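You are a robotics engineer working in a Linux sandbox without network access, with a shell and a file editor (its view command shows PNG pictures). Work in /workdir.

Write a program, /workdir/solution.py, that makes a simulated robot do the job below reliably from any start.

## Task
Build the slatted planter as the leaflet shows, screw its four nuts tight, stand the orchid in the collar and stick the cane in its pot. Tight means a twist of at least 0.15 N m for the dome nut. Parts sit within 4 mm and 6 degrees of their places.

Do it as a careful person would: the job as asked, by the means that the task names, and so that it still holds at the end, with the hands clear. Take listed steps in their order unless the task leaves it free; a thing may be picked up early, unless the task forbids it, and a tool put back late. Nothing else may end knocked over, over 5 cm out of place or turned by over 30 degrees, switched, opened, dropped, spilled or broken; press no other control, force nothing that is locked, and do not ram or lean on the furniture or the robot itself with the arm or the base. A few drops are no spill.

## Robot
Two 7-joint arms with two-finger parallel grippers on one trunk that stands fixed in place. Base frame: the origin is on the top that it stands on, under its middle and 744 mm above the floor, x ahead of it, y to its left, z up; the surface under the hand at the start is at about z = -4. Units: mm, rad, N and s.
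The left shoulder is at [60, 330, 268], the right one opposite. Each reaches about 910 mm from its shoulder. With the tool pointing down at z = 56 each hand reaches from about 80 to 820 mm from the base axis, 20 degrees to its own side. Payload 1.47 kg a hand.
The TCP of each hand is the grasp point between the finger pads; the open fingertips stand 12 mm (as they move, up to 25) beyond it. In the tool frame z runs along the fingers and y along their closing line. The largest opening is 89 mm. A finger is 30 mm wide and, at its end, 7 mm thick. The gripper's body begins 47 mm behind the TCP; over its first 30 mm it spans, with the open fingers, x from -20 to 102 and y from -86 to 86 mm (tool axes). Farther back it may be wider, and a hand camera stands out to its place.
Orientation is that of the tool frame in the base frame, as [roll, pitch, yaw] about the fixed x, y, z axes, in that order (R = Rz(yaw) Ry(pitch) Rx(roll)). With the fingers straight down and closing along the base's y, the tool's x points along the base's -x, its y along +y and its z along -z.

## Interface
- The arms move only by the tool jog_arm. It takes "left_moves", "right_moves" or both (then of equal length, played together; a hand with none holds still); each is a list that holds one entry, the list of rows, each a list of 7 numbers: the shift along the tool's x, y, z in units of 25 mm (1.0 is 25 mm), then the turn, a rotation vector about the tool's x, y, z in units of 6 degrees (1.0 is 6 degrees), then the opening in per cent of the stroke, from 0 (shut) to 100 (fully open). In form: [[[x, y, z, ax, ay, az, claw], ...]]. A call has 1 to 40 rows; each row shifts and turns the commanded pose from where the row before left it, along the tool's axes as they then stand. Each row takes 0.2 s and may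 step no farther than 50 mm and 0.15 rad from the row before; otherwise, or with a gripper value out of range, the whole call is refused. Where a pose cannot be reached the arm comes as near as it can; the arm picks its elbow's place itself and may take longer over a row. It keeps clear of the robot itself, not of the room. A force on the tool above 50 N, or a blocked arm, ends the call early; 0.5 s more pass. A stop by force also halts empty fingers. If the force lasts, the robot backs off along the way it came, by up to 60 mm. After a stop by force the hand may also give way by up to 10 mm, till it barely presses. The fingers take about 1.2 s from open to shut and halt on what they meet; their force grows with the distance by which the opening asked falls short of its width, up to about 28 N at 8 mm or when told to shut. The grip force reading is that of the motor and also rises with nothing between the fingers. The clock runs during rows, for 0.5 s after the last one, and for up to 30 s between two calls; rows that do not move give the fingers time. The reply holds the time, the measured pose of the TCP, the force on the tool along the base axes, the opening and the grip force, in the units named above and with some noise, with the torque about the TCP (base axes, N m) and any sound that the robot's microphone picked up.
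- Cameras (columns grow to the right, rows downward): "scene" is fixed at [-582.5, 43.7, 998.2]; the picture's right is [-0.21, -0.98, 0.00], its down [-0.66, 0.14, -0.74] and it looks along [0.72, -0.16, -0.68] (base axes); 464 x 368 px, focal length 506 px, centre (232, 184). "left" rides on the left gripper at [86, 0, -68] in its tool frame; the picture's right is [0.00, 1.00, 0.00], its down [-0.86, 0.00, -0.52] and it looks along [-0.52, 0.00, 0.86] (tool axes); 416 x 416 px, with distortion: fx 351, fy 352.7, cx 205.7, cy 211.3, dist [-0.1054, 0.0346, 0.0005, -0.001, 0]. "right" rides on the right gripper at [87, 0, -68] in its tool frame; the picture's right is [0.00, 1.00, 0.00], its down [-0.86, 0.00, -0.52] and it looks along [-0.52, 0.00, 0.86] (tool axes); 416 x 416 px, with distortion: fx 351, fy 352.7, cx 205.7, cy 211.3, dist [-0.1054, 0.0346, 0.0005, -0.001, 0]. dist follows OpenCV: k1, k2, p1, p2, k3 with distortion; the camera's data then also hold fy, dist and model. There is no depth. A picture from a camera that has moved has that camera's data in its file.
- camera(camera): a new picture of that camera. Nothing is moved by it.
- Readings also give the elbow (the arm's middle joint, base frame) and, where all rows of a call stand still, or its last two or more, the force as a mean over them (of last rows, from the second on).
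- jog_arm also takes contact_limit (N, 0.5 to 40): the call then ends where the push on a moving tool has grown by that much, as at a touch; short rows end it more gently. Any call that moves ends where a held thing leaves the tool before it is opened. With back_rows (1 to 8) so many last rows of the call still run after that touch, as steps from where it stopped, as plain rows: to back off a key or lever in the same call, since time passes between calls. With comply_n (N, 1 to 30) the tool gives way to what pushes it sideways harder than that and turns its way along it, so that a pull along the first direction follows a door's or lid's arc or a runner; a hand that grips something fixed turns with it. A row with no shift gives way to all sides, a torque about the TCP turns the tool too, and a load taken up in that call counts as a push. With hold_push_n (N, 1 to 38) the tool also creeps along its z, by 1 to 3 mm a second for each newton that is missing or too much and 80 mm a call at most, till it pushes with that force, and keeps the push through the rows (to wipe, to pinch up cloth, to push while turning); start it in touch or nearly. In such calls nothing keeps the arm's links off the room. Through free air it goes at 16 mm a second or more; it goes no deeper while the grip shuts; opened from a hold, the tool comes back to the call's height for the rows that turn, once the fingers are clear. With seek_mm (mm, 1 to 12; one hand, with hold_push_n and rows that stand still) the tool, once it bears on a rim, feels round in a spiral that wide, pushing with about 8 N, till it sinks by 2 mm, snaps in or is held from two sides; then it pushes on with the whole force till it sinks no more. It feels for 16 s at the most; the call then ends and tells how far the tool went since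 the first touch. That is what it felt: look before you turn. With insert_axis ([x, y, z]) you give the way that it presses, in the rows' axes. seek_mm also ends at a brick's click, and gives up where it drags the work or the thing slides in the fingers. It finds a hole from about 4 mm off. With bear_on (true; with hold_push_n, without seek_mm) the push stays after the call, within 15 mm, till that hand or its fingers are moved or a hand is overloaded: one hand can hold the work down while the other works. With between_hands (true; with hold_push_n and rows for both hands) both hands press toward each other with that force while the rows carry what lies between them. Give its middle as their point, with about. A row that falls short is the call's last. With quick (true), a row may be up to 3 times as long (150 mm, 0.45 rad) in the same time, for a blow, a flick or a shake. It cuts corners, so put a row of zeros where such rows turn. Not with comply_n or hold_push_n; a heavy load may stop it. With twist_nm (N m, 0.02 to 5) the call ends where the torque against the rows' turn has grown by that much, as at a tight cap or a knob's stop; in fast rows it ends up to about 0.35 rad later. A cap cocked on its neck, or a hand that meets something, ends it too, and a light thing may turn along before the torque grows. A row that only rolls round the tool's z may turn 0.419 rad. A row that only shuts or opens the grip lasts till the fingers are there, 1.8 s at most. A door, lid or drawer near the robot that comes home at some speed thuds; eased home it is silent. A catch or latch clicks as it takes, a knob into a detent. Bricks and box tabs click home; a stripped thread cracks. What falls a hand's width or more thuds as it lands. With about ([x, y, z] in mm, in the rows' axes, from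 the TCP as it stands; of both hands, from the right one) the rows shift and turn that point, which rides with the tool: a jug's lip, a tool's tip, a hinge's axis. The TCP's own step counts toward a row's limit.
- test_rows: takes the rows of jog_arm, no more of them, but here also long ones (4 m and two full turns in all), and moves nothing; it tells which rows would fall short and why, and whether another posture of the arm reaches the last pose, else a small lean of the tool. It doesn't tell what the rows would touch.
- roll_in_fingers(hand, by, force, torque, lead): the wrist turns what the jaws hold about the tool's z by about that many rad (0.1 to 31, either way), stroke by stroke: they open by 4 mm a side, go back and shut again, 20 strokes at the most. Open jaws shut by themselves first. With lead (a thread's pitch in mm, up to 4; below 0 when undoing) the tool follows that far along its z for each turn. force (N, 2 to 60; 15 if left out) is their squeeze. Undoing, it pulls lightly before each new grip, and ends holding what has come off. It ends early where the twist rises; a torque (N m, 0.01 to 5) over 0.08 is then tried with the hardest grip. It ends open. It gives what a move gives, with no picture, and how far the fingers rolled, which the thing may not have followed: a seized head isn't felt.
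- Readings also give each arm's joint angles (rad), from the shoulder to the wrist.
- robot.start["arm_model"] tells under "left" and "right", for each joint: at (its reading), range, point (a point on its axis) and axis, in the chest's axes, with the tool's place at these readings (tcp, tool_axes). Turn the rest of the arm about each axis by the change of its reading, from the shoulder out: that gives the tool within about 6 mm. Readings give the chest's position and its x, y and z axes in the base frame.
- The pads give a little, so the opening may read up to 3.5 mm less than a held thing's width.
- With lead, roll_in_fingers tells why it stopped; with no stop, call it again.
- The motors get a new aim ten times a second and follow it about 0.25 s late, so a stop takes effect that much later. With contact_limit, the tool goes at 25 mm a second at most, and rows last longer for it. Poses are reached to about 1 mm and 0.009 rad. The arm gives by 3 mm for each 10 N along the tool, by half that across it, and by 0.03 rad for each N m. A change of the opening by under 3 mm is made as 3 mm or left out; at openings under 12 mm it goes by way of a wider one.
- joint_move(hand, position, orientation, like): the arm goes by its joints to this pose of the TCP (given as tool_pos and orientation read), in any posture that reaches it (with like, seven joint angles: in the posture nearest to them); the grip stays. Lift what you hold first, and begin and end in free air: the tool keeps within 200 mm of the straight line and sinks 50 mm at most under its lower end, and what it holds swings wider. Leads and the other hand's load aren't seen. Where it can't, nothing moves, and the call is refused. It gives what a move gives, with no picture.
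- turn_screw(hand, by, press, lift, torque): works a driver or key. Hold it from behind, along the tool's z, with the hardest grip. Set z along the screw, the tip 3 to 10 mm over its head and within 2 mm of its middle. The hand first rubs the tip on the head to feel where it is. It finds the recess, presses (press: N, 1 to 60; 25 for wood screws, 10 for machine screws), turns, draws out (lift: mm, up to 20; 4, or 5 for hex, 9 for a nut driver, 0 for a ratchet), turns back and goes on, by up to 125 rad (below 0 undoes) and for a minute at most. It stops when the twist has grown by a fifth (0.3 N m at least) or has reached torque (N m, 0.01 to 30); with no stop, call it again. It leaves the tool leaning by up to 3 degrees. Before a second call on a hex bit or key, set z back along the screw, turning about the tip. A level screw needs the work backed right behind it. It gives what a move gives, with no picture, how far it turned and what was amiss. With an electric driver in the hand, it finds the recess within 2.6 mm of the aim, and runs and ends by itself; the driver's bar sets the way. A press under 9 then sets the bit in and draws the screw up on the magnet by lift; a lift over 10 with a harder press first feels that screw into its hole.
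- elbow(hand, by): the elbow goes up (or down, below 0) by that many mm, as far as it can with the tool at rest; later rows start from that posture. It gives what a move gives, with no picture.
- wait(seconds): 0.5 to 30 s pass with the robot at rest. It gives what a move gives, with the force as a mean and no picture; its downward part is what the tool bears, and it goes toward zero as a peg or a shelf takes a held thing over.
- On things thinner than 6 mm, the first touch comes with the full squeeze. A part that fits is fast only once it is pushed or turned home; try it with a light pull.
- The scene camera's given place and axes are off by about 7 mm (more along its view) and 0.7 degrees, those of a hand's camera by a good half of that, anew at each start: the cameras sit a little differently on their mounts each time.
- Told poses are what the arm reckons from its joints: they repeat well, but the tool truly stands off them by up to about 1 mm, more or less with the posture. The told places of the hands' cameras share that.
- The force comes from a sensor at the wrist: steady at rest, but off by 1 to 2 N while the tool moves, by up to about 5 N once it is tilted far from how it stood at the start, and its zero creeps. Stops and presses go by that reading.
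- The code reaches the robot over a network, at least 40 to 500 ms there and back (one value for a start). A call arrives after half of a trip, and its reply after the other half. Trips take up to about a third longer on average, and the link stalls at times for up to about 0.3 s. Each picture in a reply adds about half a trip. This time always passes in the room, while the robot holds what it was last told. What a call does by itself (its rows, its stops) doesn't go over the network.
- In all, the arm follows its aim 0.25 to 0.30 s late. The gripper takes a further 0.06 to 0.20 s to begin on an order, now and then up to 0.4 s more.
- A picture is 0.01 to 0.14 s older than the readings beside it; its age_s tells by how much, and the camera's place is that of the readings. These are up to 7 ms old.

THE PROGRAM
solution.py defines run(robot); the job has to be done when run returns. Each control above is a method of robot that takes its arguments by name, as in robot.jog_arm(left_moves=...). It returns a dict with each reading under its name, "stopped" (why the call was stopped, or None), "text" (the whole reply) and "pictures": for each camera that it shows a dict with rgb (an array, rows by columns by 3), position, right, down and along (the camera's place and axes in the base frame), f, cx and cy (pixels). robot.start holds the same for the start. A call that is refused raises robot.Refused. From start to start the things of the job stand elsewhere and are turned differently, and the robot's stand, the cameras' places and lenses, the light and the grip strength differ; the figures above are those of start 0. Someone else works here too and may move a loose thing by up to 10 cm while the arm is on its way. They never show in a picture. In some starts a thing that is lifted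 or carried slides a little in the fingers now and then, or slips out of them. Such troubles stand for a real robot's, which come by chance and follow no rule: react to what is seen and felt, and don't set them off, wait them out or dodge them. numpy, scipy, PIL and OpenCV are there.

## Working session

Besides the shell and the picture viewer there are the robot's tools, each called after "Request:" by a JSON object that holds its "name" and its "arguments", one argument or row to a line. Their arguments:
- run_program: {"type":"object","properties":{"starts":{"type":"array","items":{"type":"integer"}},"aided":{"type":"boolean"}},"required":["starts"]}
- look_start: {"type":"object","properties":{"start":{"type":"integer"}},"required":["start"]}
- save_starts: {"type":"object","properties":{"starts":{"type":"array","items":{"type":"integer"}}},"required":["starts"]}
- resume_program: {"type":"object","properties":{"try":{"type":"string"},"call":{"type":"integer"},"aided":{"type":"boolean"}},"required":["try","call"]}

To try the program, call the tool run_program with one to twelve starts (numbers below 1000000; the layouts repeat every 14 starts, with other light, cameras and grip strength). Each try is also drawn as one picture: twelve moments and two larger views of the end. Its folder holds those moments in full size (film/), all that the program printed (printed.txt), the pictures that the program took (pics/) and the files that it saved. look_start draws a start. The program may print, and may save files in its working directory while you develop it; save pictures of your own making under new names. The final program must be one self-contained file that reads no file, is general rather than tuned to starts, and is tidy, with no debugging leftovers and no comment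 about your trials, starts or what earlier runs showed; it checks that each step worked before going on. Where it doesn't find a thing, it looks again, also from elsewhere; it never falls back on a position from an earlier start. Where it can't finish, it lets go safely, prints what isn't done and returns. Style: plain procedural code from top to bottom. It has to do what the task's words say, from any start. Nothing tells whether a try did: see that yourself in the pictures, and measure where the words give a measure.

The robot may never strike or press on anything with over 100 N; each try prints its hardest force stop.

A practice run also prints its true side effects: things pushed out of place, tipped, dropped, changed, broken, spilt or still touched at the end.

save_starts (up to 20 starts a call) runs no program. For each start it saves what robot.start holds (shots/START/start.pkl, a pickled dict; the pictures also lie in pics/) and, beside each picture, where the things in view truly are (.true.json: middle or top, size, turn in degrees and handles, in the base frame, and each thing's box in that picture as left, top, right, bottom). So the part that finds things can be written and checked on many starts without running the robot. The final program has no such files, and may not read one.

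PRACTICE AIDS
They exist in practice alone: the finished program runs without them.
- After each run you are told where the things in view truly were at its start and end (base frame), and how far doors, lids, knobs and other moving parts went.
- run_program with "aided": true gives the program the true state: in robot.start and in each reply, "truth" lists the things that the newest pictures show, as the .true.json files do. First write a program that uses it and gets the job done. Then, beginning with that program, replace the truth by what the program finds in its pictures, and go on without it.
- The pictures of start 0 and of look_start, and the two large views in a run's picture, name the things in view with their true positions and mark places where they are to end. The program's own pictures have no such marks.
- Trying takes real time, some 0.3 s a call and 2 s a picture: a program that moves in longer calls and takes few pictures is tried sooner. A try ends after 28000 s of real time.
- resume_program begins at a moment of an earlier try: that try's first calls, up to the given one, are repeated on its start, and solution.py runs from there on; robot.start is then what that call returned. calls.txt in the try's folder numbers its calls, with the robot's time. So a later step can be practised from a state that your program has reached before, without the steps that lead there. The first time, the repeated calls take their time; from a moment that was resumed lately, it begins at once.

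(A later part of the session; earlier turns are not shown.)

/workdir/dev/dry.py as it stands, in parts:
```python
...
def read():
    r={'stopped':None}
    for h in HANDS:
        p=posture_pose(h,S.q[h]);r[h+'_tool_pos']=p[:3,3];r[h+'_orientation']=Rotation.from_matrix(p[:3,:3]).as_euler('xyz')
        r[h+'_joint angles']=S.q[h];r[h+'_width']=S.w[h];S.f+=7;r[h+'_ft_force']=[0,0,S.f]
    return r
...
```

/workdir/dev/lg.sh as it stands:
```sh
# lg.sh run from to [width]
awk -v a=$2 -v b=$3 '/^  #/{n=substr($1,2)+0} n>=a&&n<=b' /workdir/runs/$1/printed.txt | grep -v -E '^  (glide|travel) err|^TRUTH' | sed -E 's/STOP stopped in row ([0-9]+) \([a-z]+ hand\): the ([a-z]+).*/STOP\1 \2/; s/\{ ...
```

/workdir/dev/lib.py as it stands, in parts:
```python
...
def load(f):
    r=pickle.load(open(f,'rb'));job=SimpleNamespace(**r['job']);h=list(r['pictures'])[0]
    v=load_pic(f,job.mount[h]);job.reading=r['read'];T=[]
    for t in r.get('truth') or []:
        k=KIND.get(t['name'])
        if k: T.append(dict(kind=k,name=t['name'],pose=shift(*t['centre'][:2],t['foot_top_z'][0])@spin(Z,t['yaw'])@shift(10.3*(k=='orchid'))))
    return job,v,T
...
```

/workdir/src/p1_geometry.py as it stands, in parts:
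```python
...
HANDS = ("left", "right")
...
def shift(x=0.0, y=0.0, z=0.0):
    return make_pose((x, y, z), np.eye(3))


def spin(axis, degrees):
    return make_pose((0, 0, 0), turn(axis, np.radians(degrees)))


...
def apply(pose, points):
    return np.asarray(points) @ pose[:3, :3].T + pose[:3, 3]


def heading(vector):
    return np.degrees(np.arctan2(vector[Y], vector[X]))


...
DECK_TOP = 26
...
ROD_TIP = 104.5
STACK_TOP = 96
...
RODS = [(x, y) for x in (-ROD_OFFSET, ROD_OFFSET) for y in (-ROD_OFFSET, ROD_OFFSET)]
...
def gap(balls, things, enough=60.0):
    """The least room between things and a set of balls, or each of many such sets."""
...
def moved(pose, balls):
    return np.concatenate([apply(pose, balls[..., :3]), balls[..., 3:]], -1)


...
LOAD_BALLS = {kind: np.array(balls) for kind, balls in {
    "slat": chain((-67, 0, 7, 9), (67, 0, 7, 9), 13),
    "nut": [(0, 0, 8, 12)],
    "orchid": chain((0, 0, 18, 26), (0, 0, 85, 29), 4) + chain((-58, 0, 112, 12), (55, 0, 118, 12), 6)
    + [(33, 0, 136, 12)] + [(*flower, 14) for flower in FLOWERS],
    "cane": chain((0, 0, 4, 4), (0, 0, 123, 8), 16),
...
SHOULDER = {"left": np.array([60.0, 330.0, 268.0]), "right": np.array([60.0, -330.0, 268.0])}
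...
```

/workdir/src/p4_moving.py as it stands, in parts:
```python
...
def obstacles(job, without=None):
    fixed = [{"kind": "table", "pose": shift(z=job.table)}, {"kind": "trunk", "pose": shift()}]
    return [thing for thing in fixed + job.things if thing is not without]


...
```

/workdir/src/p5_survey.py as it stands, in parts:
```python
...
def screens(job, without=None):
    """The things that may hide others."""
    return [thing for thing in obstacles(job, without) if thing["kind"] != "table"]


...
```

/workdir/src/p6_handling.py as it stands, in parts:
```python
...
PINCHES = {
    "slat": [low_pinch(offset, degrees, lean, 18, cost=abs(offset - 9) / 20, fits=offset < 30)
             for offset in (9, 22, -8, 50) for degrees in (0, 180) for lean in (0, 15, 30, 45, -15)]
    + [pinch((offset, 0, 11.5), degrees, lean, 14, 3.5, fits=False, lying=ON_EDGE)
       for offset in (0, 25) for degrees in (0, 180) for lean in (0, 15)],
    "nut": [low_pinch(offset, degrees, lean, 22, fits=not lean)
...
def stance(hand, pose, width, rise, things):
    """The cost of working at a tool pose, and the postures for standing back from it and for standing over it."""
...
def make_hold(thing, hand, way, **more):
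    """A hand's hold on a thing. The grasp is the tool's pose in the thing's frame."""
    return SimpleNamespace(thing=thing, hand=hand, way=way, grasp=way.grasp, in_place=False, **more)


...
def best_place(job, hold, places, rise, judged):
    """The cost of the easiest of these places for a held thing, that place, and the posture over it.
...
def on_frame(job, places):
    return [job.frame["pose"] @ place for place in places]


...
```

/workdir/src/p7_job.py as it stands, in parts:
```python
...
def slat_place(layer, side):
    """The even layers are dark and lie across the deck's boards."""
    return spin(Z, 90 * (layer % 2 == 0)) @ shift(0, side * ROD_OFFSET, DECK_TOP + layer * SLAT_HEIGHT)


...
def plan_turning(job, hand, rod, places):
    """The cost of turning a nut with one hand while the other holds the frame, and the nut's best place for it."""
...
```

```bash
cd /workdir && cat > dev/zs.py <<'E'
import sys,re
run,a,b=sys.argv[1],int(sys.argv[2]),int(sys.argv[3])
for l in open(f'/workdir/runs/{run}/printed.txt'):
    m=re.match(r'\s+#(\d+) \d+s (\w+) (\w) \[(.*?)\] F \[(.*?)\] oF(\S+) M \[(.*?)\] q7 (\S+) w (\S+)',l)
    if m and a<=int(m[1])<=b:
        print(f"{m[1]}{m[3]}:z{m[4].split()[2]} f{float(m[5].split(',')[2]):.0f} q{float(m[8]):.1f} w{float(m[9]):.0f}{'!' if 'STOP' in l else ''}",end=' | ')
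print()
E
python3 dev/zs.py 028_start104 396 522; python3 dev/zs.py 028_start76 828 900;  grep -E '^ +#70[0-6] ' runs/028_start90/printed.txt | sed -E 's/ +/ /g' | cut -c1-200
```

```text
396l:z146.1 f1 q-1.5 w0 | 397l:z170. f0 q-1.1 w0 | 398l:z244.8 f1 q-0.7 w0 | 399l:z429.8 f1 q0.1 w0 | 400r:z200.2 f-0 q1.2 w60 | 401r:z104.6 f-0 q-0.2 w60 | 403r:z105. f0 q-0.2 w36 | 404r:z50.3 f0 q-0.2 w36 | 405r:z20.7 f-0 q-0.2 w36 | 406r:z20.6 f-0 q-0.2 w22 | 407r:z65.3 f-1 q-0.2 w22 | 409r:z182.7 f-1 q-0.8 w22 | 410r:z254.9 f-1 q-1.2 w22 | 411r:z245.8 f-0 q-1.5 w22 | 412r:z209.5 f-1 q-1.8 w22 | 413r:z151.5 f-0 q-2.4 w22 | 415r:z130.5 f-0 q-2.4 w22 | 416r:z126.1 f0 q-2.4 w22! | 417r:z130.3 f-1 q-2.4 w22 | 418r:z129.8 f-1 q-2.3 w22 | 419r:z122.5 f0 q-2.3 w22! | 420r:z122.5 f0 q-2.3 w22! | 421l:z249.2 f1 q0.0 w0 | 422l:z153.8 f1 q-0.0 w0 | 423l:z117.7 f1 q-0.1 w0 | 424l:z111.7 f1 q-0.1 w0! | 425l:z111.3 f11 q-0.1 w0 | 426r:z122.2 f-0 q-1.2 w22 | 427r:z122.2 f-0 q-1.2 w36 | 428r:z121.7 f-0 q-2.2 w36 | 429r:z121.8 f0 q-2.2 w23 | 430r:z121.5 f-0 q-1.2 w23 | 431r:z122.4 f-0 q-1.2 w36 | 432r:z121.7 f-0 q-2.2 w36 | 433r:z121.7 f-0 q-2.2 w23 | 434r:z121.5 f-0 q-1.2 w23 | 435r:z121.5 f-0 q-1.2 w36 | 436r:z122.1 f-0 q-2.2 w36 | 437r:z122.1 f-0 q-2.2 w22 | 438r:z121.6 f-0 q-1.2 w22 | 439r:z121.7 f-0 q-1.2 w36 | 440r:z122. f-0 q-2.2 w36 | 441r:z122. f-0 q-2.2 w22 | 442r:z121.9 f-0 q-1.2 w22 | 443r:z121.9 f-0 q-1.2 w36 | 444r:z122.2 f-0 q-2.2 w36 | 445r:z122.1 f-0 q-2.2 w23 | 446r:z122.1 f0 q-1.2 w23 | 447r:z122.1 f-0 q-1.2 w36 | 448r:z121.5 f-1 q-2.2 w36 | 449r:z121.8 f0 q-2.2 w23 | 450r:z121.6 f0 q-1.2 w23 | 451r:z121.6 f-0 q-1.2 w36 | 452r:z121.9 f-0 q-2.2 w36 | 453r:z121.9 f-0 q-2.2 w22 | 454r:z121.6 f-1 q-1.2 w22 | 455r:z121.6 f-0 q-1.2 w36 | 456r:z122.1 f-0 q-2.2 w36 | 457r:z121.9 f0 q-2.2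 w22 | 458r:z121.6 f-0 q-1.2 w21 | 459r:z121.6 f-0 q-1.2 w36 | 460r:z122.3 f-0 q-2.2 w36 | 461r:z122.3 f-0 q-2.2 w22 | 462r:z122. f-0 q-1.2 w22 | 463r:z122.1 f-0 q-1.2 w36 | 464r:z121.5 f0 q-2.2 w36 | 465r:z121.6 f-0 q-2.2 w23 | 466r:z121.6 f-3 q-1.2 w23 | 467r:z121.7 f-0 q-1.2 w36 | 468r:z122. f-0 q-2.2 w36 | 469r:z122. f-0 q-2.2 w23 | 470r:z121.7 f-0 q-1.2 w23 | 471r:z121.7 f0 q-1.2 w36 | 472r:z122.2 f-0 q-2.2 w36 | 473r:z122.2 f-0 q-2.2 w22 | 474r:z122. f-0 q-1.2 w22 | 475r:z122. f-0 q-1.2 w36 | 476r:z122.1 f-0 q-2.2 w36 | 477r:z122.1 f-0 q-2.2 w21 | 478r:z121.9 f-0 q-1.2 w21 | 479r:z121.9 f-0 q-1.2 w36 | 480r:z121.6 f-0 q-2.2 w36 | 481r:z121.7 f-0 q-2.2 w22 | 482r:z121.7 f-2 q-1.2 w22 | 483r:z122. f-0 q-1.2 w36 | 484r:z122.1 f-0 q-2.2 w36 | 485r:z122.1 f-0 q-2.2 w23 | 486r:z121.8 f-0 q-1.2 w23 | 487r:z121.9 f-0 q-1.2 w36 | 488r:z121.8 f-0 q-2.2 w36 | 489r:z121.9 f-0 q-2.2 w23 | 490r:z121.7 f-0 q-1.2 w23 | 491r:z121.7 f-0 q-1.2 w36 | 492r:z122.1 f-0 q-2.2 w36 | 493r:z122. f-0 q-2.2 w22 | 494r:z121.7 f0 q-1.2 w22 | 495r:z121.8 f-0 q-1.2 w36 | 496r:z121.4 f0 q-2.2 w36 | 497r:z121.8 f-0 q-2.2 w21 | 498r:z121.5 f0 q-1.2 w21 | 499r:z121.6 f-0 q-1.2 w36 | 500r:z122.2 f-0 q-2.2 w36 | 501r:z122.2 f0 q-2.2 w22 | 502r:z122. f0 q-1.2 w22 | 503r:z122. f-0 q-1.2 w36 | 504r:z122.3 f-0 q-2.2 w36 | 505r:z122.4 f-0 q-2.2 w23 | 506r:z122.1 f-0 q-1.2 w23 | 507r:z122.1 f-0 q-1.2 w36 | 508r:z121.3 f-0 q-2.2 w36 | 509r:z121.7 f0 q-2.2 w23 | 510r:z121.4 f-0 q-1.2 w23 | 511r:z121.5 f-0 q-1.2 w36 | 512r:z121.8 f-0 q-2.2 w36 | 513r:z122.3 f0 q-2.2 w22 | 514r:z122. f-0 q-1.2 w22 | 515r:z122.1 f0 q-1.2 w36 | 516r:z122.4 f0 q-2.2 w36 | 517r:z122.4 f-0 q-2.2 w21 | 518r:z122. f0 q-1.2 w21 | 519r:z122.1 f-0 q-1.2 w36 | 520r:z122.4 f-0 q-2.2 w36 | 521r:z124.3 f6 q-2.2 w20 | 522r:z124.2 f5 q-1.2 w20 |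 
829r:z130.7 f-0 q2.6 w21 | 830r:z125.3 f0 q2.6 w21! | 831r:z129.5 f-0 q2.6 w21 | 832r:z129.1 f-0 q2.6 w21 | 833r:z121.6 f0 q2.6 w21! | 834r:z121.6 f0 q2.6 w21! | 835l:z430. f-0 q0.1 w0 | 836l:z440.1 f-1 q0.0 w0 | 837l:z163.2 f-2 q-0.2 w0 | 838l:z103.2 f-2 q-0.3 w0 | 839l:z94. f-1 q-0.3 w0! | 840l:z93.7 f13 q-0.3 w0 | 841r:z121.6 f-0 q2.6 w21 | 842r:z121.6 f-0 q2.6 w36 | 843r:z121.2 f-0 q1.5 w36 | 844r:z121.4 f0 q1.5 w21 | 845r:z121.1 f-0 q2.3 w21 | 846r:z121.1 f0 q2.3 w36 | 847r:z121.8 f0 q1.4 w36 | 848r:z121.8 f0 q1.4 w23 | 849r:z121.5 f0 q2.3 w23 | 850r:z121.5 f0 q2.3 w36 | 851r:z121.3 f0 q1.4 w36 | 852r:z121.3 f0 q1.4 w21 | 853r:z121. f-0 q2.3 w21 | 854r:z121.1 f0 q2.3 w36 | 855r:z121.6 f-0 q1.4 w36 | 856r:z121.9 f0 q1.4 w23 | 857r:z121.3 f0 q2.3 w23 | 858r:z121.3 f0 q2.3 w36 | 859r:z121.2 f-0 q1.4 w36 | 860r:z121.5 f0 q1.4 w21 | 861r:z121.2 f-0 q2.3 w21 | 862r:z121.2 f0 q2.3 w36 | 863r:z121.6 f-0 q1.4 w36 | 864r:z121.8 f1 q1.4 w23 | 865r:z121.4 f0 q2.3 w23 | 866r:z121.5 f0 q2.3 w36 | 867r:z122.1 f-0 q1.4 w36 | 868r:z121.8 f0 q1.4 w21 | 869r:z121.5 f0 q2.3 w21 | 870r:z121.5 f0 q2.3 w36 | 871r:z122.3 f0 q1.4 w36 | 872r:z122.3 f0 q1.4 w23 | 873r:z122. f-0 q2.3 w23 | 874r:z122. f0 q2.3 w36 | 875r:z121.9 f0 q1.4 w36 | 876r:z122. f0 q1.4 w21 | 877r:z121.7 f0 q2.3 w21 | 878r:z121.7 f0 q2.3 w36 | 879r:z121.4 f0 q1.4 w36 | 880r:z121.5 f0 q1.4 w23 | 881r:z121. f-3 q2.3 w23 | 882r:z120.2 f-0 q2.3 w36 | 883r:z121.8 f0 q1.4 w36 | 884r:z121.7 f0 q1.4 w21 | 885r:z121.4 f0 q2.3 w21 | 886r:z121.5 f-0 q2.3 w36 | 887r:z121. f-0 q1.4 w36 | 888r:z121.2 f0 q1.4 w23 | 889r:z121. f-3 q2.3 w23 | 890r:z122.1 f0 q2.3 w36 | 891r:z120.7 f0 q1.4 w36 | 892r:z121.4 f0 q1.4 w21 | 893r:z120.9 f-0 q2.3 w21 | 894r:z122.1 f-0 q2.3 w36 | 895r:z121.4 f-0 q1.4 w36 | 896r:z121.6 f0 q1.4 w23 | 897r:z121.3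 f-0 q2.3 w23 | 898r:z121.3 f-0 q2.3 w36 | 899r:z121.8 f-0 q1.4 w36 | 900r:z121.8 f0 q1.4 w21 | 
 #700 1259s jog_a l [ 322.3 -264.1 117.9] F [0.4, 0.3, -0.1] oF0 M [-0.04, 0.08, -0.01] q7 2.299 w 0.0 22.9 q 
 #701 1261s jog_a l [ 322.7 -264. 132.7] F [0.6, 0.1, -0.1] oF0 M [-0.01, 0.1, -0.01] q7 2.3 w 0.0 23.1 q 
 #702 1263s jog_a l [ 322.5 -264.2 217.4] F [0.6, -0.1, -0.4] oF0 M [0.02, 0.1, -0.02] q7 2.314 w 0.0 22.9 q 
 #703 1265s jog_a r [ 245.6 -386.9 102.5] F [-0.8, -1.2, 0.0] oF-0 M [0.11, 0.02, 0.01] q7 -1.267 w 0.0 22.9 q 
 #704 1267s jog_a r [ 203.9 -452.4 139.1] F [-0.8, -1.0, 0.0] oF-0 M [0.1, 0.01, 0.01] q7 -1.237 w 0.0 22.4 q 
 #705 1268s joint r [ 204.1 -453.4 200.1] F [-0.9, -1.0, -0.3] oF-0 M [0.13, 0.0, 0.01] q7 -1.082 w 0.0 22.2 q [-1.14 -0.27 -0.37 2.64 0.52 1.72 -1.08] 
 #706 1270s joint r [ 145.5 -648.5 430.5] F [0.1, -0.7, -1.3] oF-0 M [0.09, 0.04, 0.03] q7 0.063 w 0.0 22.5 q [-1.12 -0.44 -0.13 1.88 -0.05 1.7 0.06] 
```

```bash
cd /workdir && grep -n -E '^(ROD_TIP|STACK_TOP|DECK_TOP|SELF_MARGIN)' -A0 src/*.py; cat > dev/t80.py <<'E'
import sys,re,glob,numpy as np
rows=[]
for f in sorted(glob.glob('/workdir/runs/02[3-8]_start*/printed.txt')):
    C=[]
    for l in open(f):
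        m=re.match(r'\s+#(\d+) \d+s (\w+) (\w) \[(.*?)\] F \[(.*?)\] oF(\S+) M \[(.*?)\] q7 (\S+) w (\S+)',l)
        if m: C.append((int(m[1]),m[3],float(m[4].split()[2]),float(m[8]),float(m[9]),'twist_nm' in l,'STOP' in l,float(m[6])))
    i=0
    while i<len(C):
        if C[i][5]:
            j=i;S=[]
            while j+3<len(C) and C[j][5] and not C[j][6]:
                S.append((abs(C[j][3]-C[j-1][3]),C[j+2][2]));j+=4
            if len(S)>2:
                S=np.array(S);t=np.cumsum(S[:,0])/2/np.pi
                rows.append((np.degrees(np.median(S[1:,0])),np.polyfit(t,S[:,1],1)[0],t[-1],S[-1,1]-C[i-1][2] if C[i-1][1]==C[i][1] else S[-1,1]-C[i][2],f.split('/')[3],C[i][0],C[i][1]))
            i=j
        i+=1
rows.sort()
A=np.array([r[:4] for r in rows])
for lo,hi in ((0,55),(55,65),(65,80),(80,100),(100,120),(120,150),(150,180),(180,220),(220,260),(260,290),(290,330)):
    k=(A[:,0]>=lo)&(A[:,0]<hi)
    if k.any(): print(lo,hi,k.sum(),'slope',np.round(np.percentile(A[k,1],[0,50,100]),2),'turns',np.round(np.median(A[k,2]),1),'dz',np.round(np.percentile(A[k,3],[0,50,100]),1))
for r in rows[:14]: print(np.round(r[:4],2),r[4:])
E
python3 dev/t80.py
```

```text
src/p1_geometry.py:109:DECK_TOP = 26
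--
src/p1_geometry.py:111:ROD_TIP = 104.5
src/p1_geometry.py:112:STACK_TOP = 96
--
src/p1_geometry.py:245:SELF_MARGIN = 22  # the robot does not come nearer to itself than this
0 55 6 slope [-1.914e+02 -1.000e-02  6.000e-02] turns 4.6 dz [-0.7  0.   0.1]
55 65 1 slope [0.03 0.03 0.03] turns 4.2 dz [0. 0. 0.]
80 100 4 slope [-1.36 -1.29  0.09] turns 4.0 dz [-6.3 -5.6  0.2]
120 150 1 slope [-1.01 -1.01 -1.01] turns 5.8 dz [-5.4 -5.4 -5.4]
180 220 6 slope [-1.3  -1.11 -1.06] turns 5.0 dz [-5.9 -5.5 -4. ]
220 260 34 slope [-1.35 -1.11 -0.72] turns 5.2 dz [-6.5 -5.4 -3.3]
260 290 29 slope [-1.47 -1.03 -0.49] turns 5.2 dz [-6.5 -5.  -2.4]
290 330 13 slope [-1.48 -1.14 -0.78] turns 5.2 dz [-6.  -5.3 -4.9]
[ 0.000e+00 -1.914e+02  0.000e+00  1.000e-01] ('023_start48', 498, 'r')
[ 3.739e+01 -2.000e-02  4.810e+00 -2.000e-01] ('028_start104', 718, 'r')
[ 4.761e+01 -4.000e-02  4.560e+00  0.000e+00] ('026_start62', 659, 'r')
[48.5   0.    4.23 -0.7 ] ('028_start90', 474, 'r')
[48.59  0.06  4.61  0.  ] ('028_start118', 706, 'r')
[48.7   0.06  4.66  0.1 ] ('028_start76', 841, 'r')
[5.798e+01 3.000e-02 4.190e+00 0.000e+00] ('028_start104', 426, 'r')
[87.49  0.09  3.96  0.2 ] ('023_start48', 426, 'r')
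[92.02 -1.36  4.01 -6.3 ] ('026_start62', 420, 'r')
[96.09 -1.31  3.8  -5.6 ] ('028_start118', 466, 'r')
[97.8  -1.28  4.14 -5.7 ] ('028_start76', 599, 'r')
[149.6   -1.01   5.77  -5.4 ] ('026_start59', 549, 'l')
[203.34  -1.06   4.96  -5.9 ] ('023_start52', 631, 'r')
[204.03  -1.12   4.8   -5.9 ] ('023_start49', 382, 'r')
```

```bash
cd /workdir && cat dev/lib.py | head -40; sed -n '1863,1925p' runs/028_start76/printed.txt | grep -v -E '^ +(glide|fit|sightings)' | sed -E 's/ +/ /g; s/stopped in row/sir/' | cut -c1-200 | head -34; ls runs/028_start76/v10*.pkl
```

```text
import sys,glob,pickle,time
for _f in sorted(glob.glob('/workdir/src/p*.py')): exec(compile(open(_f).read(),_f,'exec'))
np.set_printoptions(precision=2,suppress=True,linewidth=220)
KIND={'planter frame':'frame','dark slat':'slat','pale slat':'slat','dome nut':'nut','potted orchid':'orchid','orchid cane':'holder'}
def load_survey(s,n=12):
    d=pickle.load(open(glob.glob(f'/workdir/runs/00[56]_start{s}/survey.pkl')[0],'rb'))
    job=SimpleNamespace(table=-4.,mount={h:np.zeros(6) for h in HANDS},table_colour={})
    views=[]
    for v in d['views']:
        if v['cam']=='scene': continue
        balls=np.vstack([arm_balls(h,v['q'][h],hand_balls(88.8)) for h in HANDS])
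        views.append(make_view(v,v['cam'],job.mount[v['cam']],balls))
    views=views[:n]
    g=make_grid((300,0),150,6)*[1,2.2];P=np.dstack([g,0*g[...,0]-4])
    for h in HANDS:
        c=[sample(v.colour,project(v,P))[sample(v.free,project(v,P))>0] for v in views if v.hand==h]
        if c: job.table_colour[h]=np.median(np.vstack(c),0)
    T=[]
    for t in d['truth']:
        k=KIND.get(t['name'])
        if k:
            p=shift(*t['centre'][:2],t['foot_top_z'][0])@spin(Z,t['yaw'])
            if k=='orchid': p=p@shift(10.3)
            T.append(dict(kind=k,pose=p,name=t['name']))
    return job,views,T
def draw(view,things,scale=1,mask=True):
    im=view.lens['rgb'].copy()
    if mask: im[view.free==0]=im[view.free==0]//2+np.array([0,0,100],np.uint8)
    im=cv2.resize(im,None,fx=scale,fy=scale,interpolation=cv2.INTER_CUBIC)
    for t in things:
        for pts in apply(inv(camera_pose(view))@t['pose'],corners(SOLIDS[t['kind']])):
            if pts[:,2].min()>10:
                u=np.clip((to_pixels(view,pts)+.5)*scale-.5,-1e4,1e4)
                cv2.polylines(im,[cv2.convexHull(u.round().astype(np.int32))],True,(255,0,255),1)
    return im[::-1,::-1,::-1]
def mosaic(ims,cols,out='/workdir/dev/v.png'):
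    ims=list(ims)
    while len(ims)%cols: ims.append(np.zeros_like(ims[0]))
    cv2.imwrite(out,np.vstack([np.hstack(ims[i:i+cols]) for i in range(0,len(ims),cols)]))
def load_pic(f,mount):
Trouble with a nut: the nut does not get tight
 #997 1748s jog_a l [ 328.5 -315.5 97.3] F [-0.4, 2.0, -2.4] oF0 M [-0.28, 0.18, 0.22] q7 -0.318 w 0.0 22.3 q 
 #998 1750s jog_a l [ 381.3 -286.6 156.8] F [-0.6, 1.9, -2.4] oF0 M [-0.27, 0.15, 0.23] q7 -0.258 w 0.0 21.9 q 
 #999 1752s jog_a r [ 212. -252.8 143.3] F [-1.0, -0.6, -0.3] oF-2 M [0.07, -0.16, -0.01] q7 1.388 w 0.0 22.3 q 
 #1000 1754s jog_a r [ 211.9 -252.4 229. ] F [-0.9, -0.6, -0.7] oF-2 M [0.07, -0.15, -0.01] q7 1.384 w 0.0 21.8 q 
 #1001 1755s joint r [ 229. -352.1 279.1] F [-1.2, -0.5, -0.3] oF-2 M [0.07, -0.19, -0.01] q7 1.368 w 0.0 21.3 q [ 0.85 -0.7 -0.52 2.41 2.81 -1.38 1.37] 
 #1002 1758s joint r [ 474.9 -612.7 602. ] F [-1.3, -1.2, -0.6] oF-2 M [-0.04, -0.11, 0.22] q7 0.71 w 0.0 21.7 q [-0.15 -0.57 -0.31 2.15 1.38 0.16 0.71] 
 #1003 1761s joint r [ 145.7 -648.9 430. ] F [-1.0, -0.5, -0.3] oF-2 M [0.07, -0.17, 0.0] q7 0.066 w 0.0 21.4 q [-1.11 -0.44 -0.13 1.88 -0.06 1.7 0.07] 
 travel err [ 0.29 -0.14 0. ] [0.1s]
 #1004 1764s jog_a l [ 381. -286.7 157. ] F [-0.7, 1.8, -2.4] oF-0 M [-0.25, 0.16, 0.21] q7 -0.258 w 88.8 0.0 q 
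 #1005 1767s joint l [ 444.1 -116.6 293.8] F [-0.2, -0.6, -1.2] oF-0 M [0.06, -0.02, 0.01] q7 1.798 w 88.8 0.2 q [0.72 0.34 0.07 1.44 0.18 1.31 1.8 ] 
 travel err [ 0.35 -0.1 0.12] [0.0s]
 #1006 pic
 #1007 1773s joint l [ 213.8 -116.5 293.6] F [0.0, -0.9, -0.8] oF-0 M [0.13, -0.03, 0.03] q7 -2.789 w 88.8 0.1 q [ 1.92 -0.22 -0.61 2.1 -0.21 1.03 -2.79] 
 travel err [-0.05 -0. -0.08] [0.0s]
 #1008 pic
 #1009 1776s joint l [471.3 352.7 363.6] F [-0.2, -0.7, -0.9] oF-0 M [0.12, -0.05, 0.03] q7 -1.37 w 88.8 0.1 q [ 0.37 -0.33 -0.35 1.98 -0.12 1.37 -1.37] 
 #1010 1778s joint l [145.3 648.7 430.5] F [-0.1, -0.3, -1.2] oF-0 M [0.06, -0.01, 0.02] q7 0.073 w 88.8 0.0 q [-1.11 -0.44 -0.13 1.87 -0.06 1.7 0.07] 
 travel err [-0.11 -0.06 0.5 ] [0.0s]
 #1011 1781s jog_a r [ 145.8 -648.9 429.8] F [-1.0, -0.6, -0.6] oF-1 M [0.08, -0.17, 0.0] q7 0.068 w 88.8 0.1 q 
 #1012 1782s joint r [ 391.3 -680.3 360.8] F [-1.2, -0.4, -0.3] oF-1 M [0.05, -0.21, 0.02] q7 -0.333 w 88.8 0.1 q [-0.81 -0.15 -0.03 1.88 0.07 1.22 -0.33] 
 travel err [ 0.46 0.43 -0.31] [0.0s]
 #1013 pic
 #1014 1785s joint r [ 315.1 -407.1 293.6] F [-1.0, -0.3, 0.0] oF-1 M [0.04, -0.16, 0.02] q7 -1.642 w 88.8 0.0 q [-0.1 -0.79 -0.01 2.52 -0.22 1.39 -1.64] 
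 travel err [-0.11 0.06 -0.08] [0.0s]
 #1015 pic
STEP 14 a nut call 1015 real 4939s
 #1016 1790s joint r [ 144.4 -648.6 430. ] F [-1.0, -0.4, -0.4] oF-1 M [0.06, -0.16, 0.0] q7 0.061 w 88.8 0.1 q [-1.12 -0.44 -0.14 1.88 -0.06 1.7 0.06] 
 travel err [-1.01 0.16 0. ] [0.0s]
 #1017 1791s jog_a l [145.8 648.8 430. ] F [-0.1, -0.4, -1.0] oF-0 M [0.08, -0.02, 0.02] q7 0.072 w 60.1 0.1 q 
Trouble with a nut: the nut is out of reach
 #1018 1793s joint r [ 344.9 -764. 292.9] F [-1.0, -0.3, -0.5] oF-1 M [0.03, -0.15, -0.03] q7 -0.426 w 88.8 0.2 q [-0.92 0.32 -0.04 1.42 -0.08 1.59 -0.43] 
 travel err [ 0.39 -0.29 -0.78] [0.0s]
 #1019 pic
runs/028_start76/v1006.pkl
runs/028_start76/v1008.pkl
runs/028_start76/v1013.pkl
runs/028_start76/v1015.pkl
runs/028_start76/v1019.pkl
runs/028_start76/v1021.pkl
runs/028_start76/v1026.pkl
runs/028_start76/v1029.pkl
runs/028_start76/v1033.pkl
runs/028_start76/v1035.pkl
runs/028_start76/v1037.pkl
runs/028_start76/v1040.pkl
runs/028_start76/v1044.pkl
runs/028_start76/v1046.pkl
runs/028_start76/v1050.pkl
runs/028_start76/v1052.pkl
runs/028_start76/v1057.pkl
runs/028_start76/v1060.pkl
```

```bash
cd /workdir && cat > dev/t81.py <<'E'
exec(open('/workdir/dev/lib.py').read())
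job,view,truth=load(sys.argv[1])
print(job.frame['pose'][:3,3],heading(job.frame['pose'][:3,0]),[(t['kind'],t['pose'][:2,3].round()) for t in job.things])
for rod in RODS:
    places=[shift(*rod,STACK_TOP)@spin(Z,d) for d in range(0,360,30)]
    for hand in HANDS:
        way=PINCHES['nut'][0];t=time.time()
        st=[stance(hand,target@way.grasp,way.open,0,obstacles(job))[0] for target in on_frame(job,places)]
        print(apply(job.frame['pose'],(*rod,0)).round()[:2],hand,np.array(st),'%.2f'%plan_turning(job,hand,rod,places)[0],'%.0fs'%(time.time()-t))
E
python3 dev/t81.py runs/028_start76/v1015.pkl; python3 dev/t81.py runs/028_start76/v0828.pkl
```

```text
[ 261.21 -316.32   -7.59] 84.67006165946887 [('frame', array([ 261., -316.])), ('wall', array([ 692., -385.])), ('leaflet', array([ 471., -334.])), ('orchid', array([ 315., -637.])), ('cane', array([ 178., -640.])), ('holder', array([ 178., -640.]))]
[ 312. -377.] left [inf inf inf inf inf inf inf inf inf inf inf inf] inf 0s
[ 312. -377.] right [1.47 1.43 1.32 1.   1.32 1.44 1.48 1.54 1.51 1.37 1.49 1.52] 1.47 2s
[ 200. -367.] left [inf inf inf inf inf inf inf inf inf inf inf inf] inf 0s
[ 200. -367.] right [ inf 3.25 3.19 2.95 3.35  inf  inf 3.27  inf  inf  inf  inf] 3.39 1s
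[ 322. -266.] left [1.19 1.18 1.1  0.81 1.16 1.31 1.38 2.05 1.27 0.9  1.15 1.21] 1.55 2s
[ 322. -266.] right [1.35 1.31 1.18 0.85 1.16 1.27 1.3  1.34 1.3  1.08 1.46 1.42] inf 1s
[ 211. -255.] left [inf inf inf inf inf inf inf inf inf inf inf inf] inf 0s
[ 211. -255.] right [2.99 2.99 2.91 2.64 3.   3.16 3.3  3.19 3.02 2.66  inf  inf] 7.23 1s
[ 259.65 -316.92   -8.7 ] 84.36076438079358 [('frame', array([ 260., -317.])), ('wall', array([ 692., -385.])), ('leaflet', array([ 471., -334.])), ('orchid', array([ 315., -637.])), ('cane', array([ 178., -640.])), ('holder', array([ 178., -640.]))]
[ 310. -378.] left [inf inf inf inf inf inf inf inf inf inf inf inf] inf 0s
[ 310. -378.] right [1.5  1.47 1.35 1.04 1.35 1.47 1.51 1.57 1.54 1.39 1.52 1.55] 1.48 2s
[ 198. -367.] left [inf inf inf inf inf inf inf inf inf inf inf inf] inf 0s
[ 198. -367.] right [ inf 3.34 3.29 3.04 3.45  inf  inf 3.36  inf  inf  inf  inf] 3.48 1s
[ 321. -267.] left [1.19 1.18 1.1  0.81 1.16 1.31 1.38 2.06 1.27 0.9  1.15 1.21] 1.56 2s
[ 321. -267.] right [1.37 1.33 1.2  0.87 1.18 1.29 1.32 1.36 1.32 1.1  1.48 1.44] 8.74 1s
[ 209. -256.] left [inf inf inf inf inf inf inf inf inf inf inf inf] inf 0s
[ 209. -256.] right [2.99 2.99 2.92 2.35 3.   3.16 3.31 3.19 3.02 2.37  inf  inf] 7.24 1s
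```

```bash
cd /workdir && nproc && sed -n 40,70p dev/lib.py && grep -n -A12 -E '^def (screens|fitted|relocate|locate|views_round|alike|apart|leeway)\(' src/p5_survey.py src/p1_geometry.py src/p3_fitting.py src/p2_seeing.py -h | cut -c1-130 | grep -v '^[0-9]*-$' | head -130; grep -n -A8 '^LOAD_BALLS' src/p1_geometry.py
```

```text
2
def load_pic(f,mount):
    r=pickle.load(open(f,'rb'));h,p=list(r['pictures'].items())[0];rd=r['read']
    v=make_view(p,h,mount,np.vstack([arm_balls(k,rd[k+'_joint angles'],hand_balls(rd[k+'_width'])) for k in HANDS]))
    v.tool=make_pose(rd[h+'_tool_pos'],Rotation.from_euler('xyz',rd[h+'_orientation']).as_matrix());v.read=rd
    return v
def draw_fit(view,thing,others=(),size=500,zoom=True):
    m=match_edges(view,thing,others,2);u=project(view,apply(thing['pose'],m.points))
    lo=np.clip(u.min(0)-15,0,415);sz=(u.max(0)-lo).max()+15
    if not zoom: lo,sz=np.zeros(2),416
    z=size/sz
    im=cv2.warpAffine(view.lens['rgb'],np.array([[z,0,-lo[0]*z],[0,z,-lo[1]*z]]),(size,size),flags=cv2.INTER_CUBIC)
    for a,b,k in zip(u,m.pixels,m.weights):
        A=tuple(((a-lo)*z).round().astype(int));B=tuple(((b-lo)*z).round().astype(int))
        cv2.line(im,A,B,(255,0,0));cv2.circle(im,A,1,(0,255,255) if k>.5 else (255,0,255),-1)
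    return im[::-1,::-1,::-1]
def sb(a,b):
    s=step_between(a,b);return np.r_[s[:3],np.degrees(s[3:])]
def load(f):
    r=pickle.load(open(f,'rb'));job=SimpleNamespace(**r['job']);h=list(r['pictures'])[0]
    v=load_pic(f,job.mount[h]);job.reading=r['read'];T=[]
    for t in r.get('truth') or []:
        k=KIND.get(t['name'])
        if k: T.append(dict(kind=k,name=t['name'],pose=shift(*t['centre'][:2],t['foot_top_z'][0])@spin(Z,t['yaw'])@shift(10.3*(k=='orchid'))))
    return job,v,T
def load_sweep(run,n=12):
    if run.isdigit(): 
        job,views,T=load_survey(int(run));job.things=[];job.built=[];return job,views,T
    fs=sorted(glob.glob(f'/workdir/runs/{run}/v*.pkl'))
    st=pickle.load(open(f'/workdir/runs/{run}/state01.pkl','rb'))[0]
    job=SimpleNamespace(table=-4.,mount={h:np.zeros(6) for h in HANDS},table_colour=st['table_colour'],things=[],built=[])
    views=[load_pic(f,np.zeros(6)) for f in fs[:n]]
12:def leeway(thing):
13-    """The spread of a sighted thing's pose, along and about its own axes."""
14-    (along, about), up = ON_TABLE[thing["kind"]], abs(thing["pose"][Z, :3])
15-    return np.r_[along + (1 - along) * up, (0.1 + about * up) * (1, 1, thing["kind"] not in ("nut", "cane"))]
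18-def of_kind(job, kind):
19-    return [thing for thing in job.things if thing["kind"] == kind]
22-def missing(job, kind):
23-    return STOCK[kind][0] - len(of_kind(job, kind)) - len(fitted(job, kind))
--
26:def screens(job, without=None):
27-    """The things that may hide others."""
28-    return [thing for thing in obstacles(job, without) if thing["kind"] != "table"]
31-def views_from(job, hand, poses):
32-    """Takes a picture from each of these tool poses that the arm can get to."""
33-    for pose in poses:
34-        cost, posture = free_posture(job, hand, pose)
35-        try:
36-            arrived = cost < np.inf and travel(job, hand, posture)
37-        except job.robot.Refused:
38-            continue
--
267:def locate(job, view, thing):
268-    """Measures a thing on the table anew, also if it has been moved. Tells whether the view shows it."""
269-    kind = thing["kind"]
270-    if kind == "cane" and not toppled(thing):
271-        return any(locate_cane(job, view, thing, holder) for holder in of_kind(job, "holder"))
272-    if job.hold:
273-        view.free = cv2.erode(unhidden(view, [held_thing(job)]), np.ones((5, 5)))
274-    others = [other for other in screens(job, thing) if other["kind"] != "cane"]
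275-    pose, share = best_fit(view, thing, guesses(job, view, thing, others), others, 0.9 if kind == "slat" else 0.78)
276-    if share < 0.6:
277-        return False
278-    thing["pose"] = levelled(pose)
279-    if kind == "orchid":
--
294:def views_round(job, hand, thing):
295-    """Views of a thing: from where the hand is, and then, as long as more are wanted, from other sides."""
296-    yield look(job, hand)
297-    yield from views_from(job, hand, viewpoints(job, hand, apply(thing["pose"], BOUNDS[thing["kind"]][0]), 380, 3))
300:def relocate(job, hand, thing):
301-    if not any(locate(job, view, thing) for view in views_round(job, hand, thing)):
302-        raise RuntimeError(f"the {thing['kind']} is not where it was seen")
--
93:def apart(first, second):
94-    """The level distance between two poses."""
95-    return norm(first[:2, 3] - second[:2, 3])
98:def alike(first, second):
99-    step = step_between(first, second)
100-    return norm(step[:3]) < 10 and norm(step[3:]) < 0.12
103-DOWN = spin(Y, 180)  # the fingers point down and the camera looks toward +x
106-# ---------------------------------------------------------------- the things
108-SLAT_HEIGHT = 14
109-DECK_TOP = 26
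110-ROD_OFFSET = 56
--
148:def fitted(job, kind):
149-    """The places on the frame that things of a kind have been fitted to."""
150-    return [place for each, place in job.built if each == kind]
153-def frame_looks(layers):
154-    """The headings to try and the cues for the frame with so many layers of slats on it."""
155-    tops = [cue("pale", 0.45 if layers else 0.9, DECK_TOP, 74, 9, middles=[(0, y) for y in range(-56, 57, 28)])]
156-    for layer in range(layers):
157-        height = DECK_TOP + (layer + 1) * SLAT_HEIGHT
158-        tops.append(cue("pale", 0.45, height, 74, 9, middles=[(0, -56), (0, 56)]) if layer % 2 else
159-                    cue("dark", 0.45, height, 9, 74, middles=[(-56, 0), (56, 0)]))
160-    return range(0, 180, 3), [cue("wood", 0.3, 7, 9, 74, middles=[(-56, 0), (56, 0)]),
224:LOAD_BALLS = {kind: np.array(balls) for kind, balls in {
225-    "slat": chain((-67, 0, 7, 9), (67, 0, 7, 9), 13),
226-    "nut": [(0, 0, 8, 12)],
227-    "orchid": chain((0, 0, 18, 26), (0, 0, 85, 29), 4) + chain((-58, 0, 112, 12), (55, 0, 118, 12), 6)
228-    + [(33, 0, 136, 12)] + [(*flower, 14) for flower in FLOWERS],
229-    "cane": chain((0, 0, 4, 4), (0, 0, 123, 8), 16),
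230-}.items()}
231-
232-
```

```bash
cd /workdir && cat > dev/t82.py <<'E'
exec(open('/workdir/dev/lib.py').read())
job,view,truth=load('runs/028_start76/v0828.pkl');job.hold=None
job.things=[job.frame];job.built[:]=job.built[:10];job.frame['parts']=job.built
h=float(sys.argv[1])
for x in (170,210,250,300,380,500,620):
    row=[]
    for y in (0,-100,-180,-240,-300,-360,-420):
        job.frame['pose']=shift(x,y,job.table)@spin(Z,h);worst=0
        for rod in sorted(RODS,key=lambda r:norm(apply(job.frame['pose'],(*r,0))[:2]-SHOULDER['right'][:2])):
            places=[shift(*rod,STACK_TOP)@spin(Z,d) for d in range(0,360,30)]
            c=plan_turning(job,'right',rod,places)[0]
            if c>3: c=min(c,plan_turning(job,'left',rod,places)[0])
            worst=max(worst,c)
            if worst==np.inf: break
        row.append(worst)
    print(x,np.round(row,1),flush=True)
E
(OMP_NUM_THREADS=1 python3 dev/t82.py 85 > /tmp/m85.txt &  OMP_NUM_THREADS=1 python3 dev/t82.py 30 > /tmp/m30.txt; wait); cat /tmp/m85.txt /tmp/m30.txt
```

```text
170 [2.7 3.6 inf inf inf inf inf]
210 [1.7 2.8 3.9 inf inf inf inf]
250 [1.7 2.1 2.9 4.2 4.7 9.  inf]
300 [1.7 1.9 2.4 2.8 2.8 6.1 7.5]
380 [1.8 1.1 1.  1.1 1.1 5.3 6.7]
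500 [1.7 1.7 1.7 1.7 1.8 inf inf]
620 [1.  1.6 1.6 inf inf inf inf]
170 [inf  4. inf inf inf inf inf]
210 [4.3 2.9 3.6 5.  inf inf inf]
250 [3.  1.9 2.7 3.1 inf inf inf]
300 [2.  1.8 1.8 2.6 3.  3.  inf]
380 [2.1 1.2 1.2 1.3 1.6 inf inf]
500 [1.1 1.2 1.5 1.5 4.7 4.8 inf]
620 [inf 2.  1.8 4.1 4.1 inf inf]
```

```bash
cd /workdir && python3 - <<'E'
import re,glob,numpy as np
n=0
for f in sorted(glob.glob('runs/0[12]*_start*/printed.txt')):
    T=open(f).read()
    if 'STEP 12' not in T or 'STEP 1 ' not in T: continue
    n+=1;P=[];step=0
    for l in T.splitlines():
        if l.startswith('STEP'): step=int(l.split()[1])
        m=re.match(r'\s+NEWPOS planter frame \[(.*?)\] (\S+)',l)
        if m: P.append((*map(float,m[1].split(',')[:2]),float(m[2]),step))
    P=np.array(P)
    for a,b in zip(P,P[1:]):
        if np.linalg.norm(a[:2]-b[:2])>20: print(f[5:16],a,b)
print(n)
E
sed -n 150,222p src/p1_geometry.py
```

```text
028_start90 [ 262. -316.  -95.   12.] [ 273. -273.  -95.   13.]
29
    "pivot": [post(0, 0, 0, 0.1, 0.1)],
    "leaflet": [block(97 + 0.29 * z, 0, z - 50, z, 95 - 0.29 * z, 205, 1) for z in range(50, 300, 50)],
    "sheet": [block(0.5, 0, 0, 305, 0.5, 210)],
    "wall": [block(500, 0, -1000, 2000, 500, 3000)],
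    "table": [block(0, 0, -1000, 0, 3000, 3000)],
    "trunk": [post(0, 0, 0, 100, 55), block(0, 0, 100, 140, 75, 35), post(0, 0, 140, 1200, 45)]
    + [solid for y in (-330, 330) for solid in (block(60, y, -10, 3, 80, 65), post(60, y, 3, 40, 63))],
}.items()}


ON_EDGE = shift(0, 7, 9) @ spin(X, 90)
ON_SIDE = shift(-8, 0, 10.6) @ spin(Y, 90)
ON_DOME = shift(z=18) @ spin(Y, 180)
LYING = shift(-65, 0, 6.6) @ spin(Y, 90)
# The ways in which a thing can lie on a spot after a fall, each with the poses from which it tips the right way.
FALLS = {"slat": [([ON_EDGE], [spin(Z, degrees) @ shift(0, -2, 9.5) @ spin(X, 43) for degrees in (0, 180)])],
         "nut": [([spin(Z, degrees) @ ON_SIDE for degrees in range(0, 360, 30)],
                  [spin(Z, degrees) @ shift(z=8.7) @ spin(Y, 30) for degrees in range(0, 360, 90)]),
                 ([ON_DOME], [spin(Z, degrees) @ shift(z=3) @ spin(Y, 4) @ ON_SIDE @ spin(Z, roll)
                              for degrees in range(0, 360, 90) for roll in range(0, 360, 30)])]}


def toppled(thing):
    return tilt(thing["pose"]) > 25


def distance_to(solids, points):
    """The distance of points from the nearest of some solids; it is below zero inside."""
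    beyond = abs(points[..., None, :] - solids[:, :3]) - solids[:, 3:6]
    x, y, z = beyond[..., X] + solids[:, 6], beyond[..., Y] + solids[:, 6], beyond[..., Z]
    level = np.hypot(np.maximum(x, 0), np.maximum(y, 0)) + np.minimum(np.maximum(x, y), 0) - solids[:, 6]
    return (np.hypot(np.maximum(level, 0), np.maximum(z, 0)) + np.minimum(np.maximum(level, z), 0)).min(-1)


def corners(solids):
    """The eight corners of each solid."""
    return solids[:, None, :3] + solids[:, None, 3:6] * list(product((-1, 1), repeat=3))


BOUNDS = {kind: ((corners(solids).max((0, 1)) + corners(solids).min((0, 1))) / 2, np.ptp(corners(solids), (0, 1)) / 2)
          for kind, solids in SOLIDS.items()}


def members(things):
    """The things and the parts that are fitted to them."""
    return [*things, *({"kind": kind, "pose": thing["pose"] @ place}
                       for thing in things for kind, place in thing.get("parts", []))]


def gap(balls, things, enough=60.0):
    """The least room between things and a set of balls, or each of many such sets."""
    centres, radii = balls[..., :3].reshape(-1, 3), balls[..., 3].ravel()
    room = np.full(len(radii), enough)
    for thing in members(things):
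        if thing["kind"] == "arm":
            room = np.minimum(room, (cdist(centres, thing["balls"][:, :3]) - thing["balls"][:, 3]).min(1) - radii)
            continue
        local = apply(inv(thing["pose"]), centres)
        middle, half = BOUNDS[thing["kind"]]
        x, y, z = (abs(local - middle) - half).T
        near = np.maximum(np.maximum(x, y), z) < radii + room
        if near.any():
            room[near] = np.minimum(room[near], distance_to(SOLIDS[thing["kind"]], local[near]) - radii[near])
    return room.reshape(balls.shape[:-1]).min(-1)


def moved(pose, balls):
    return np.concatenate([apply(pose, balls[..., :3]), balls[..., 3:]], -1)


def chain(start, end, count):
    return list(np.linspace(start, end, count))
```

```bash
cd /workdir && cat > dev/t83.py <<'E'
exec(open('/workdir/dev/lib.py').read())
job,view,truth=load('runs/028_start76/v0828.pkl');job.hold=None
job.things=[job.frame];B=job.built[:10];job.frame['parts']=job.built
h=float(sys.argv[1])
def cost(kind,places,rise):
    best=np.inf;J={}
    for hand in ('right','left'):
        for way in sorted(PINCHES[kind],key=lambda w:w.cost):
            if way.fits and way.cost<best-.8: best=min(best,way.cost+best_place(job,make_hold({'kind':kind},hand,way),on_frame(job,places),rise,J)[0])
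    return best
for x in (150,180,220,260,380,500,640):
    row=[]
    for y in (0,-100,-180,-240,-300,-360,-420):
        job.frame['pose']=shift(x,y,job.table)@spin(Z,h);w=0
        walls=np.vstack([moved(job.frame['pose']@slat_place(l,s),LOAD_BALLS['slat']) for l in range(-2,5) for s in (-1,1)])
        if gap(walls,screens(job,job.frame))<0: row.append('     --       ');continue
        for i in (0,1,2,3):
            job.built[:]=B[:i];P=[slat_place(i//2,i%2*2-1)@spin(Z,d) for d in (0,180)]
            w=max(w,cost('slat',P,ROD_TIP-P[0][2,3]+28))
        job.built[:]=B
        row.append('%4.1f/%4.1f     '%(w,cost('orchid',[shift(z=DECK_TOP)@spin(Z,d) for d in (0,180)],115)))
    print(x,''.join(row),flush=True)
E
(OMP_NUM_THREADS=1 python3 dev/t83.py 85 > /tmp/m85.txt &  OMP_NUM_THREADS=1 python3 dev/t83.py 30 > /tmp/m30.txt; wait); cat /tmp/m85.txt /tmp/m30.txt; cat dev/ed.py; cat dev/x7.py | head -30
```

```text
150  5.4/ 1.5      2.7/ 0.9      3.7/ 1.0          --            --            --            --       
180  4.1/ 1.3      1.8/ 0.9      3.7/ 0.9          --            --            --            --       
220  1.3/ 1.0      1.4/ 0.9      1.9/ 0.9          --            --        4.0/ 2.1      3.1/ 1.3     
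260  1.3/ 1.1      1.3/ 0.9      1.7/ 0.9      2.2/ 0.9      3.0/ 1.2      2.9/ 1.4      2.6/ 1.0     
380  1.2/ 0.9      1.2/ 1.0      1.2/ 0.9      1.3/ 0.9      1.3/ 0.9      1.2/ 0.9      1.2/ 0.9     
500  1.2/ 0.9      1.2/ 0.9      1.2/ 0.9      1.2/ 0.9      1.2/ 1.0      1.2/ 1.1      1.2/ 1.0     
640  1.2/ 1.0      1.2/ 0.9      1.2/ 0.9      1.2/ 0.9      1.2/ 0.9      1.2/ 0.9      1.2/ 0.9     
150  3.5/ 0.9      2.7/ 0.9          --            --            --            --            --       
180  1.9/ 0.9      1.7/ 0.9      4.3/ 0.9          --            --            --            --       
220  1.3/ 1.2      1.3/ 0.9      3.4/ 0.9      4.5/ 0.9          --            --            --       
260  1.3/ 0.9      1.3/ 0.9      2.1/ 0.9      3.5/ 0.9      3.7/ 0.9      3.3/ 0.9      2.4/ 0.9     
380  1.2/ 0.9      1.2/ 0.9      1.2/ 0.9      1.2/ 0.9      1.2/ 0.9      1.6/ 0.9      1.4/ 0.9     
500  1.2/ 0.9      1.2/ 0.9      1.2/ 0.9      1.2/ 0.9      1.2/ 0.9      1.2/ 0.9      1.2/ 0.9     
640  1.2/ 1.6      1.2/ 1.3      1.2/ 1.1      1.2/ 1.0      1.2/ 0.9      1.2/ 0.9      1.2/ 0.9     
def sub(f,a,b,n=1):
    s=open(f).read();assert s.count(a)>=1,(f,a);open(f,'w').write(s.replace(a,b) if n==0 else s.replace(a,b,n))
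def between(f,a,b,new):
    s=open(f).read();i=s.index(a);j=s.index(b,i) if b else len(s);open(f,'w').write(s[:i]+new+s[j:])
P1,P2,P3,P4,P5,P6,P7=[f'/workdir/src/{n}.py' for n in 'p1_geometry p2_seeing p3_fitting p4_moving p5_survey p6_handling p7_job'.split()]
def _truth(job,tag):
    print(tag,[(t['name'][-4:],t['centre'],t['yaw'],t['tilt']) for t in job.robot.wait(seconds=1).get('truth',[]) if t['tilt']>5])
def sabotage(job):
    rng=np.random.default_rng(int(abs(job.table)*1000))
    todo=list(rng.permutation(of_kind(job,'slat'))[:2])+of_kind(job,'nut')[:3]+of_kind(job,'cane')
    dropped=[]
    for k,thing in enumerate(todo):
        kind=thing['kind']
        if kind=='slat': att=shift(z=35)@spin(X,70) if k==0 else shift(z=120)@spin(X,25)
        elif kind=='nut': att=[shift(z=35)@spin(Y,75),shift(z=85)@spin(Y,125),shift(z=110)@spin(Y,30)][k-2]
        else: att=shift(z=20)@spin(Y,25)
        job.things+=dropped
        spots=[s@(inv(LYING) if kind=='cane' else shift())@spin(Z,d)@att for s in free_spots(job,thing)[:30:3] for d in (0,90,180,270)]
        hold=best_hold(job,[h for h in ways_to_take(job,[thing]) if h.way.fits][:12],spots,10)[1]
        try:
            if hold and take(job,hold):
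                c,spot,over=best_place(job,hold,spots,10,{})
                if c<np.inf: travel(job,hold.hand,over)
                let_go(job);dropped.append(dict(kind='holder',pose=shift(*spot[:2,3],job.table)))
                print('DROPPED',kind,spot[:2,3])
        except RuntimeError as e: print('SABOTAGE',e);job.hold=None
        job.things=[t for t in job.things if not any(t is d for d in dropped)]
    _truth(job,'FALLEN')
def mend(job):
    recover(job);_truth(job,'AFTER');print('STOCK',{k:missing(job,k) for k in STOCK})
_examine=examine
def examine(job,thing):
    print('EXAMINE',thing['kind'],thing['pose'][:2,3]);r=_examine(job,thing);print('VERDICT',thing['kind'],_ps(thing['pose']),[(t['centre'],t['yaw'],t['tilt']) for t in _G['truth'] if norm(np.array(t['centre'][:2])-thing['pose'][:2,3])<20]);return r
def list_steps():
    return [("finding the parts", survey, ()),("sabotage",sabotage,()),("mend",mend,()),("the orchid", stand_orchid, ()), ("the cane", stick_cane, ())]
```

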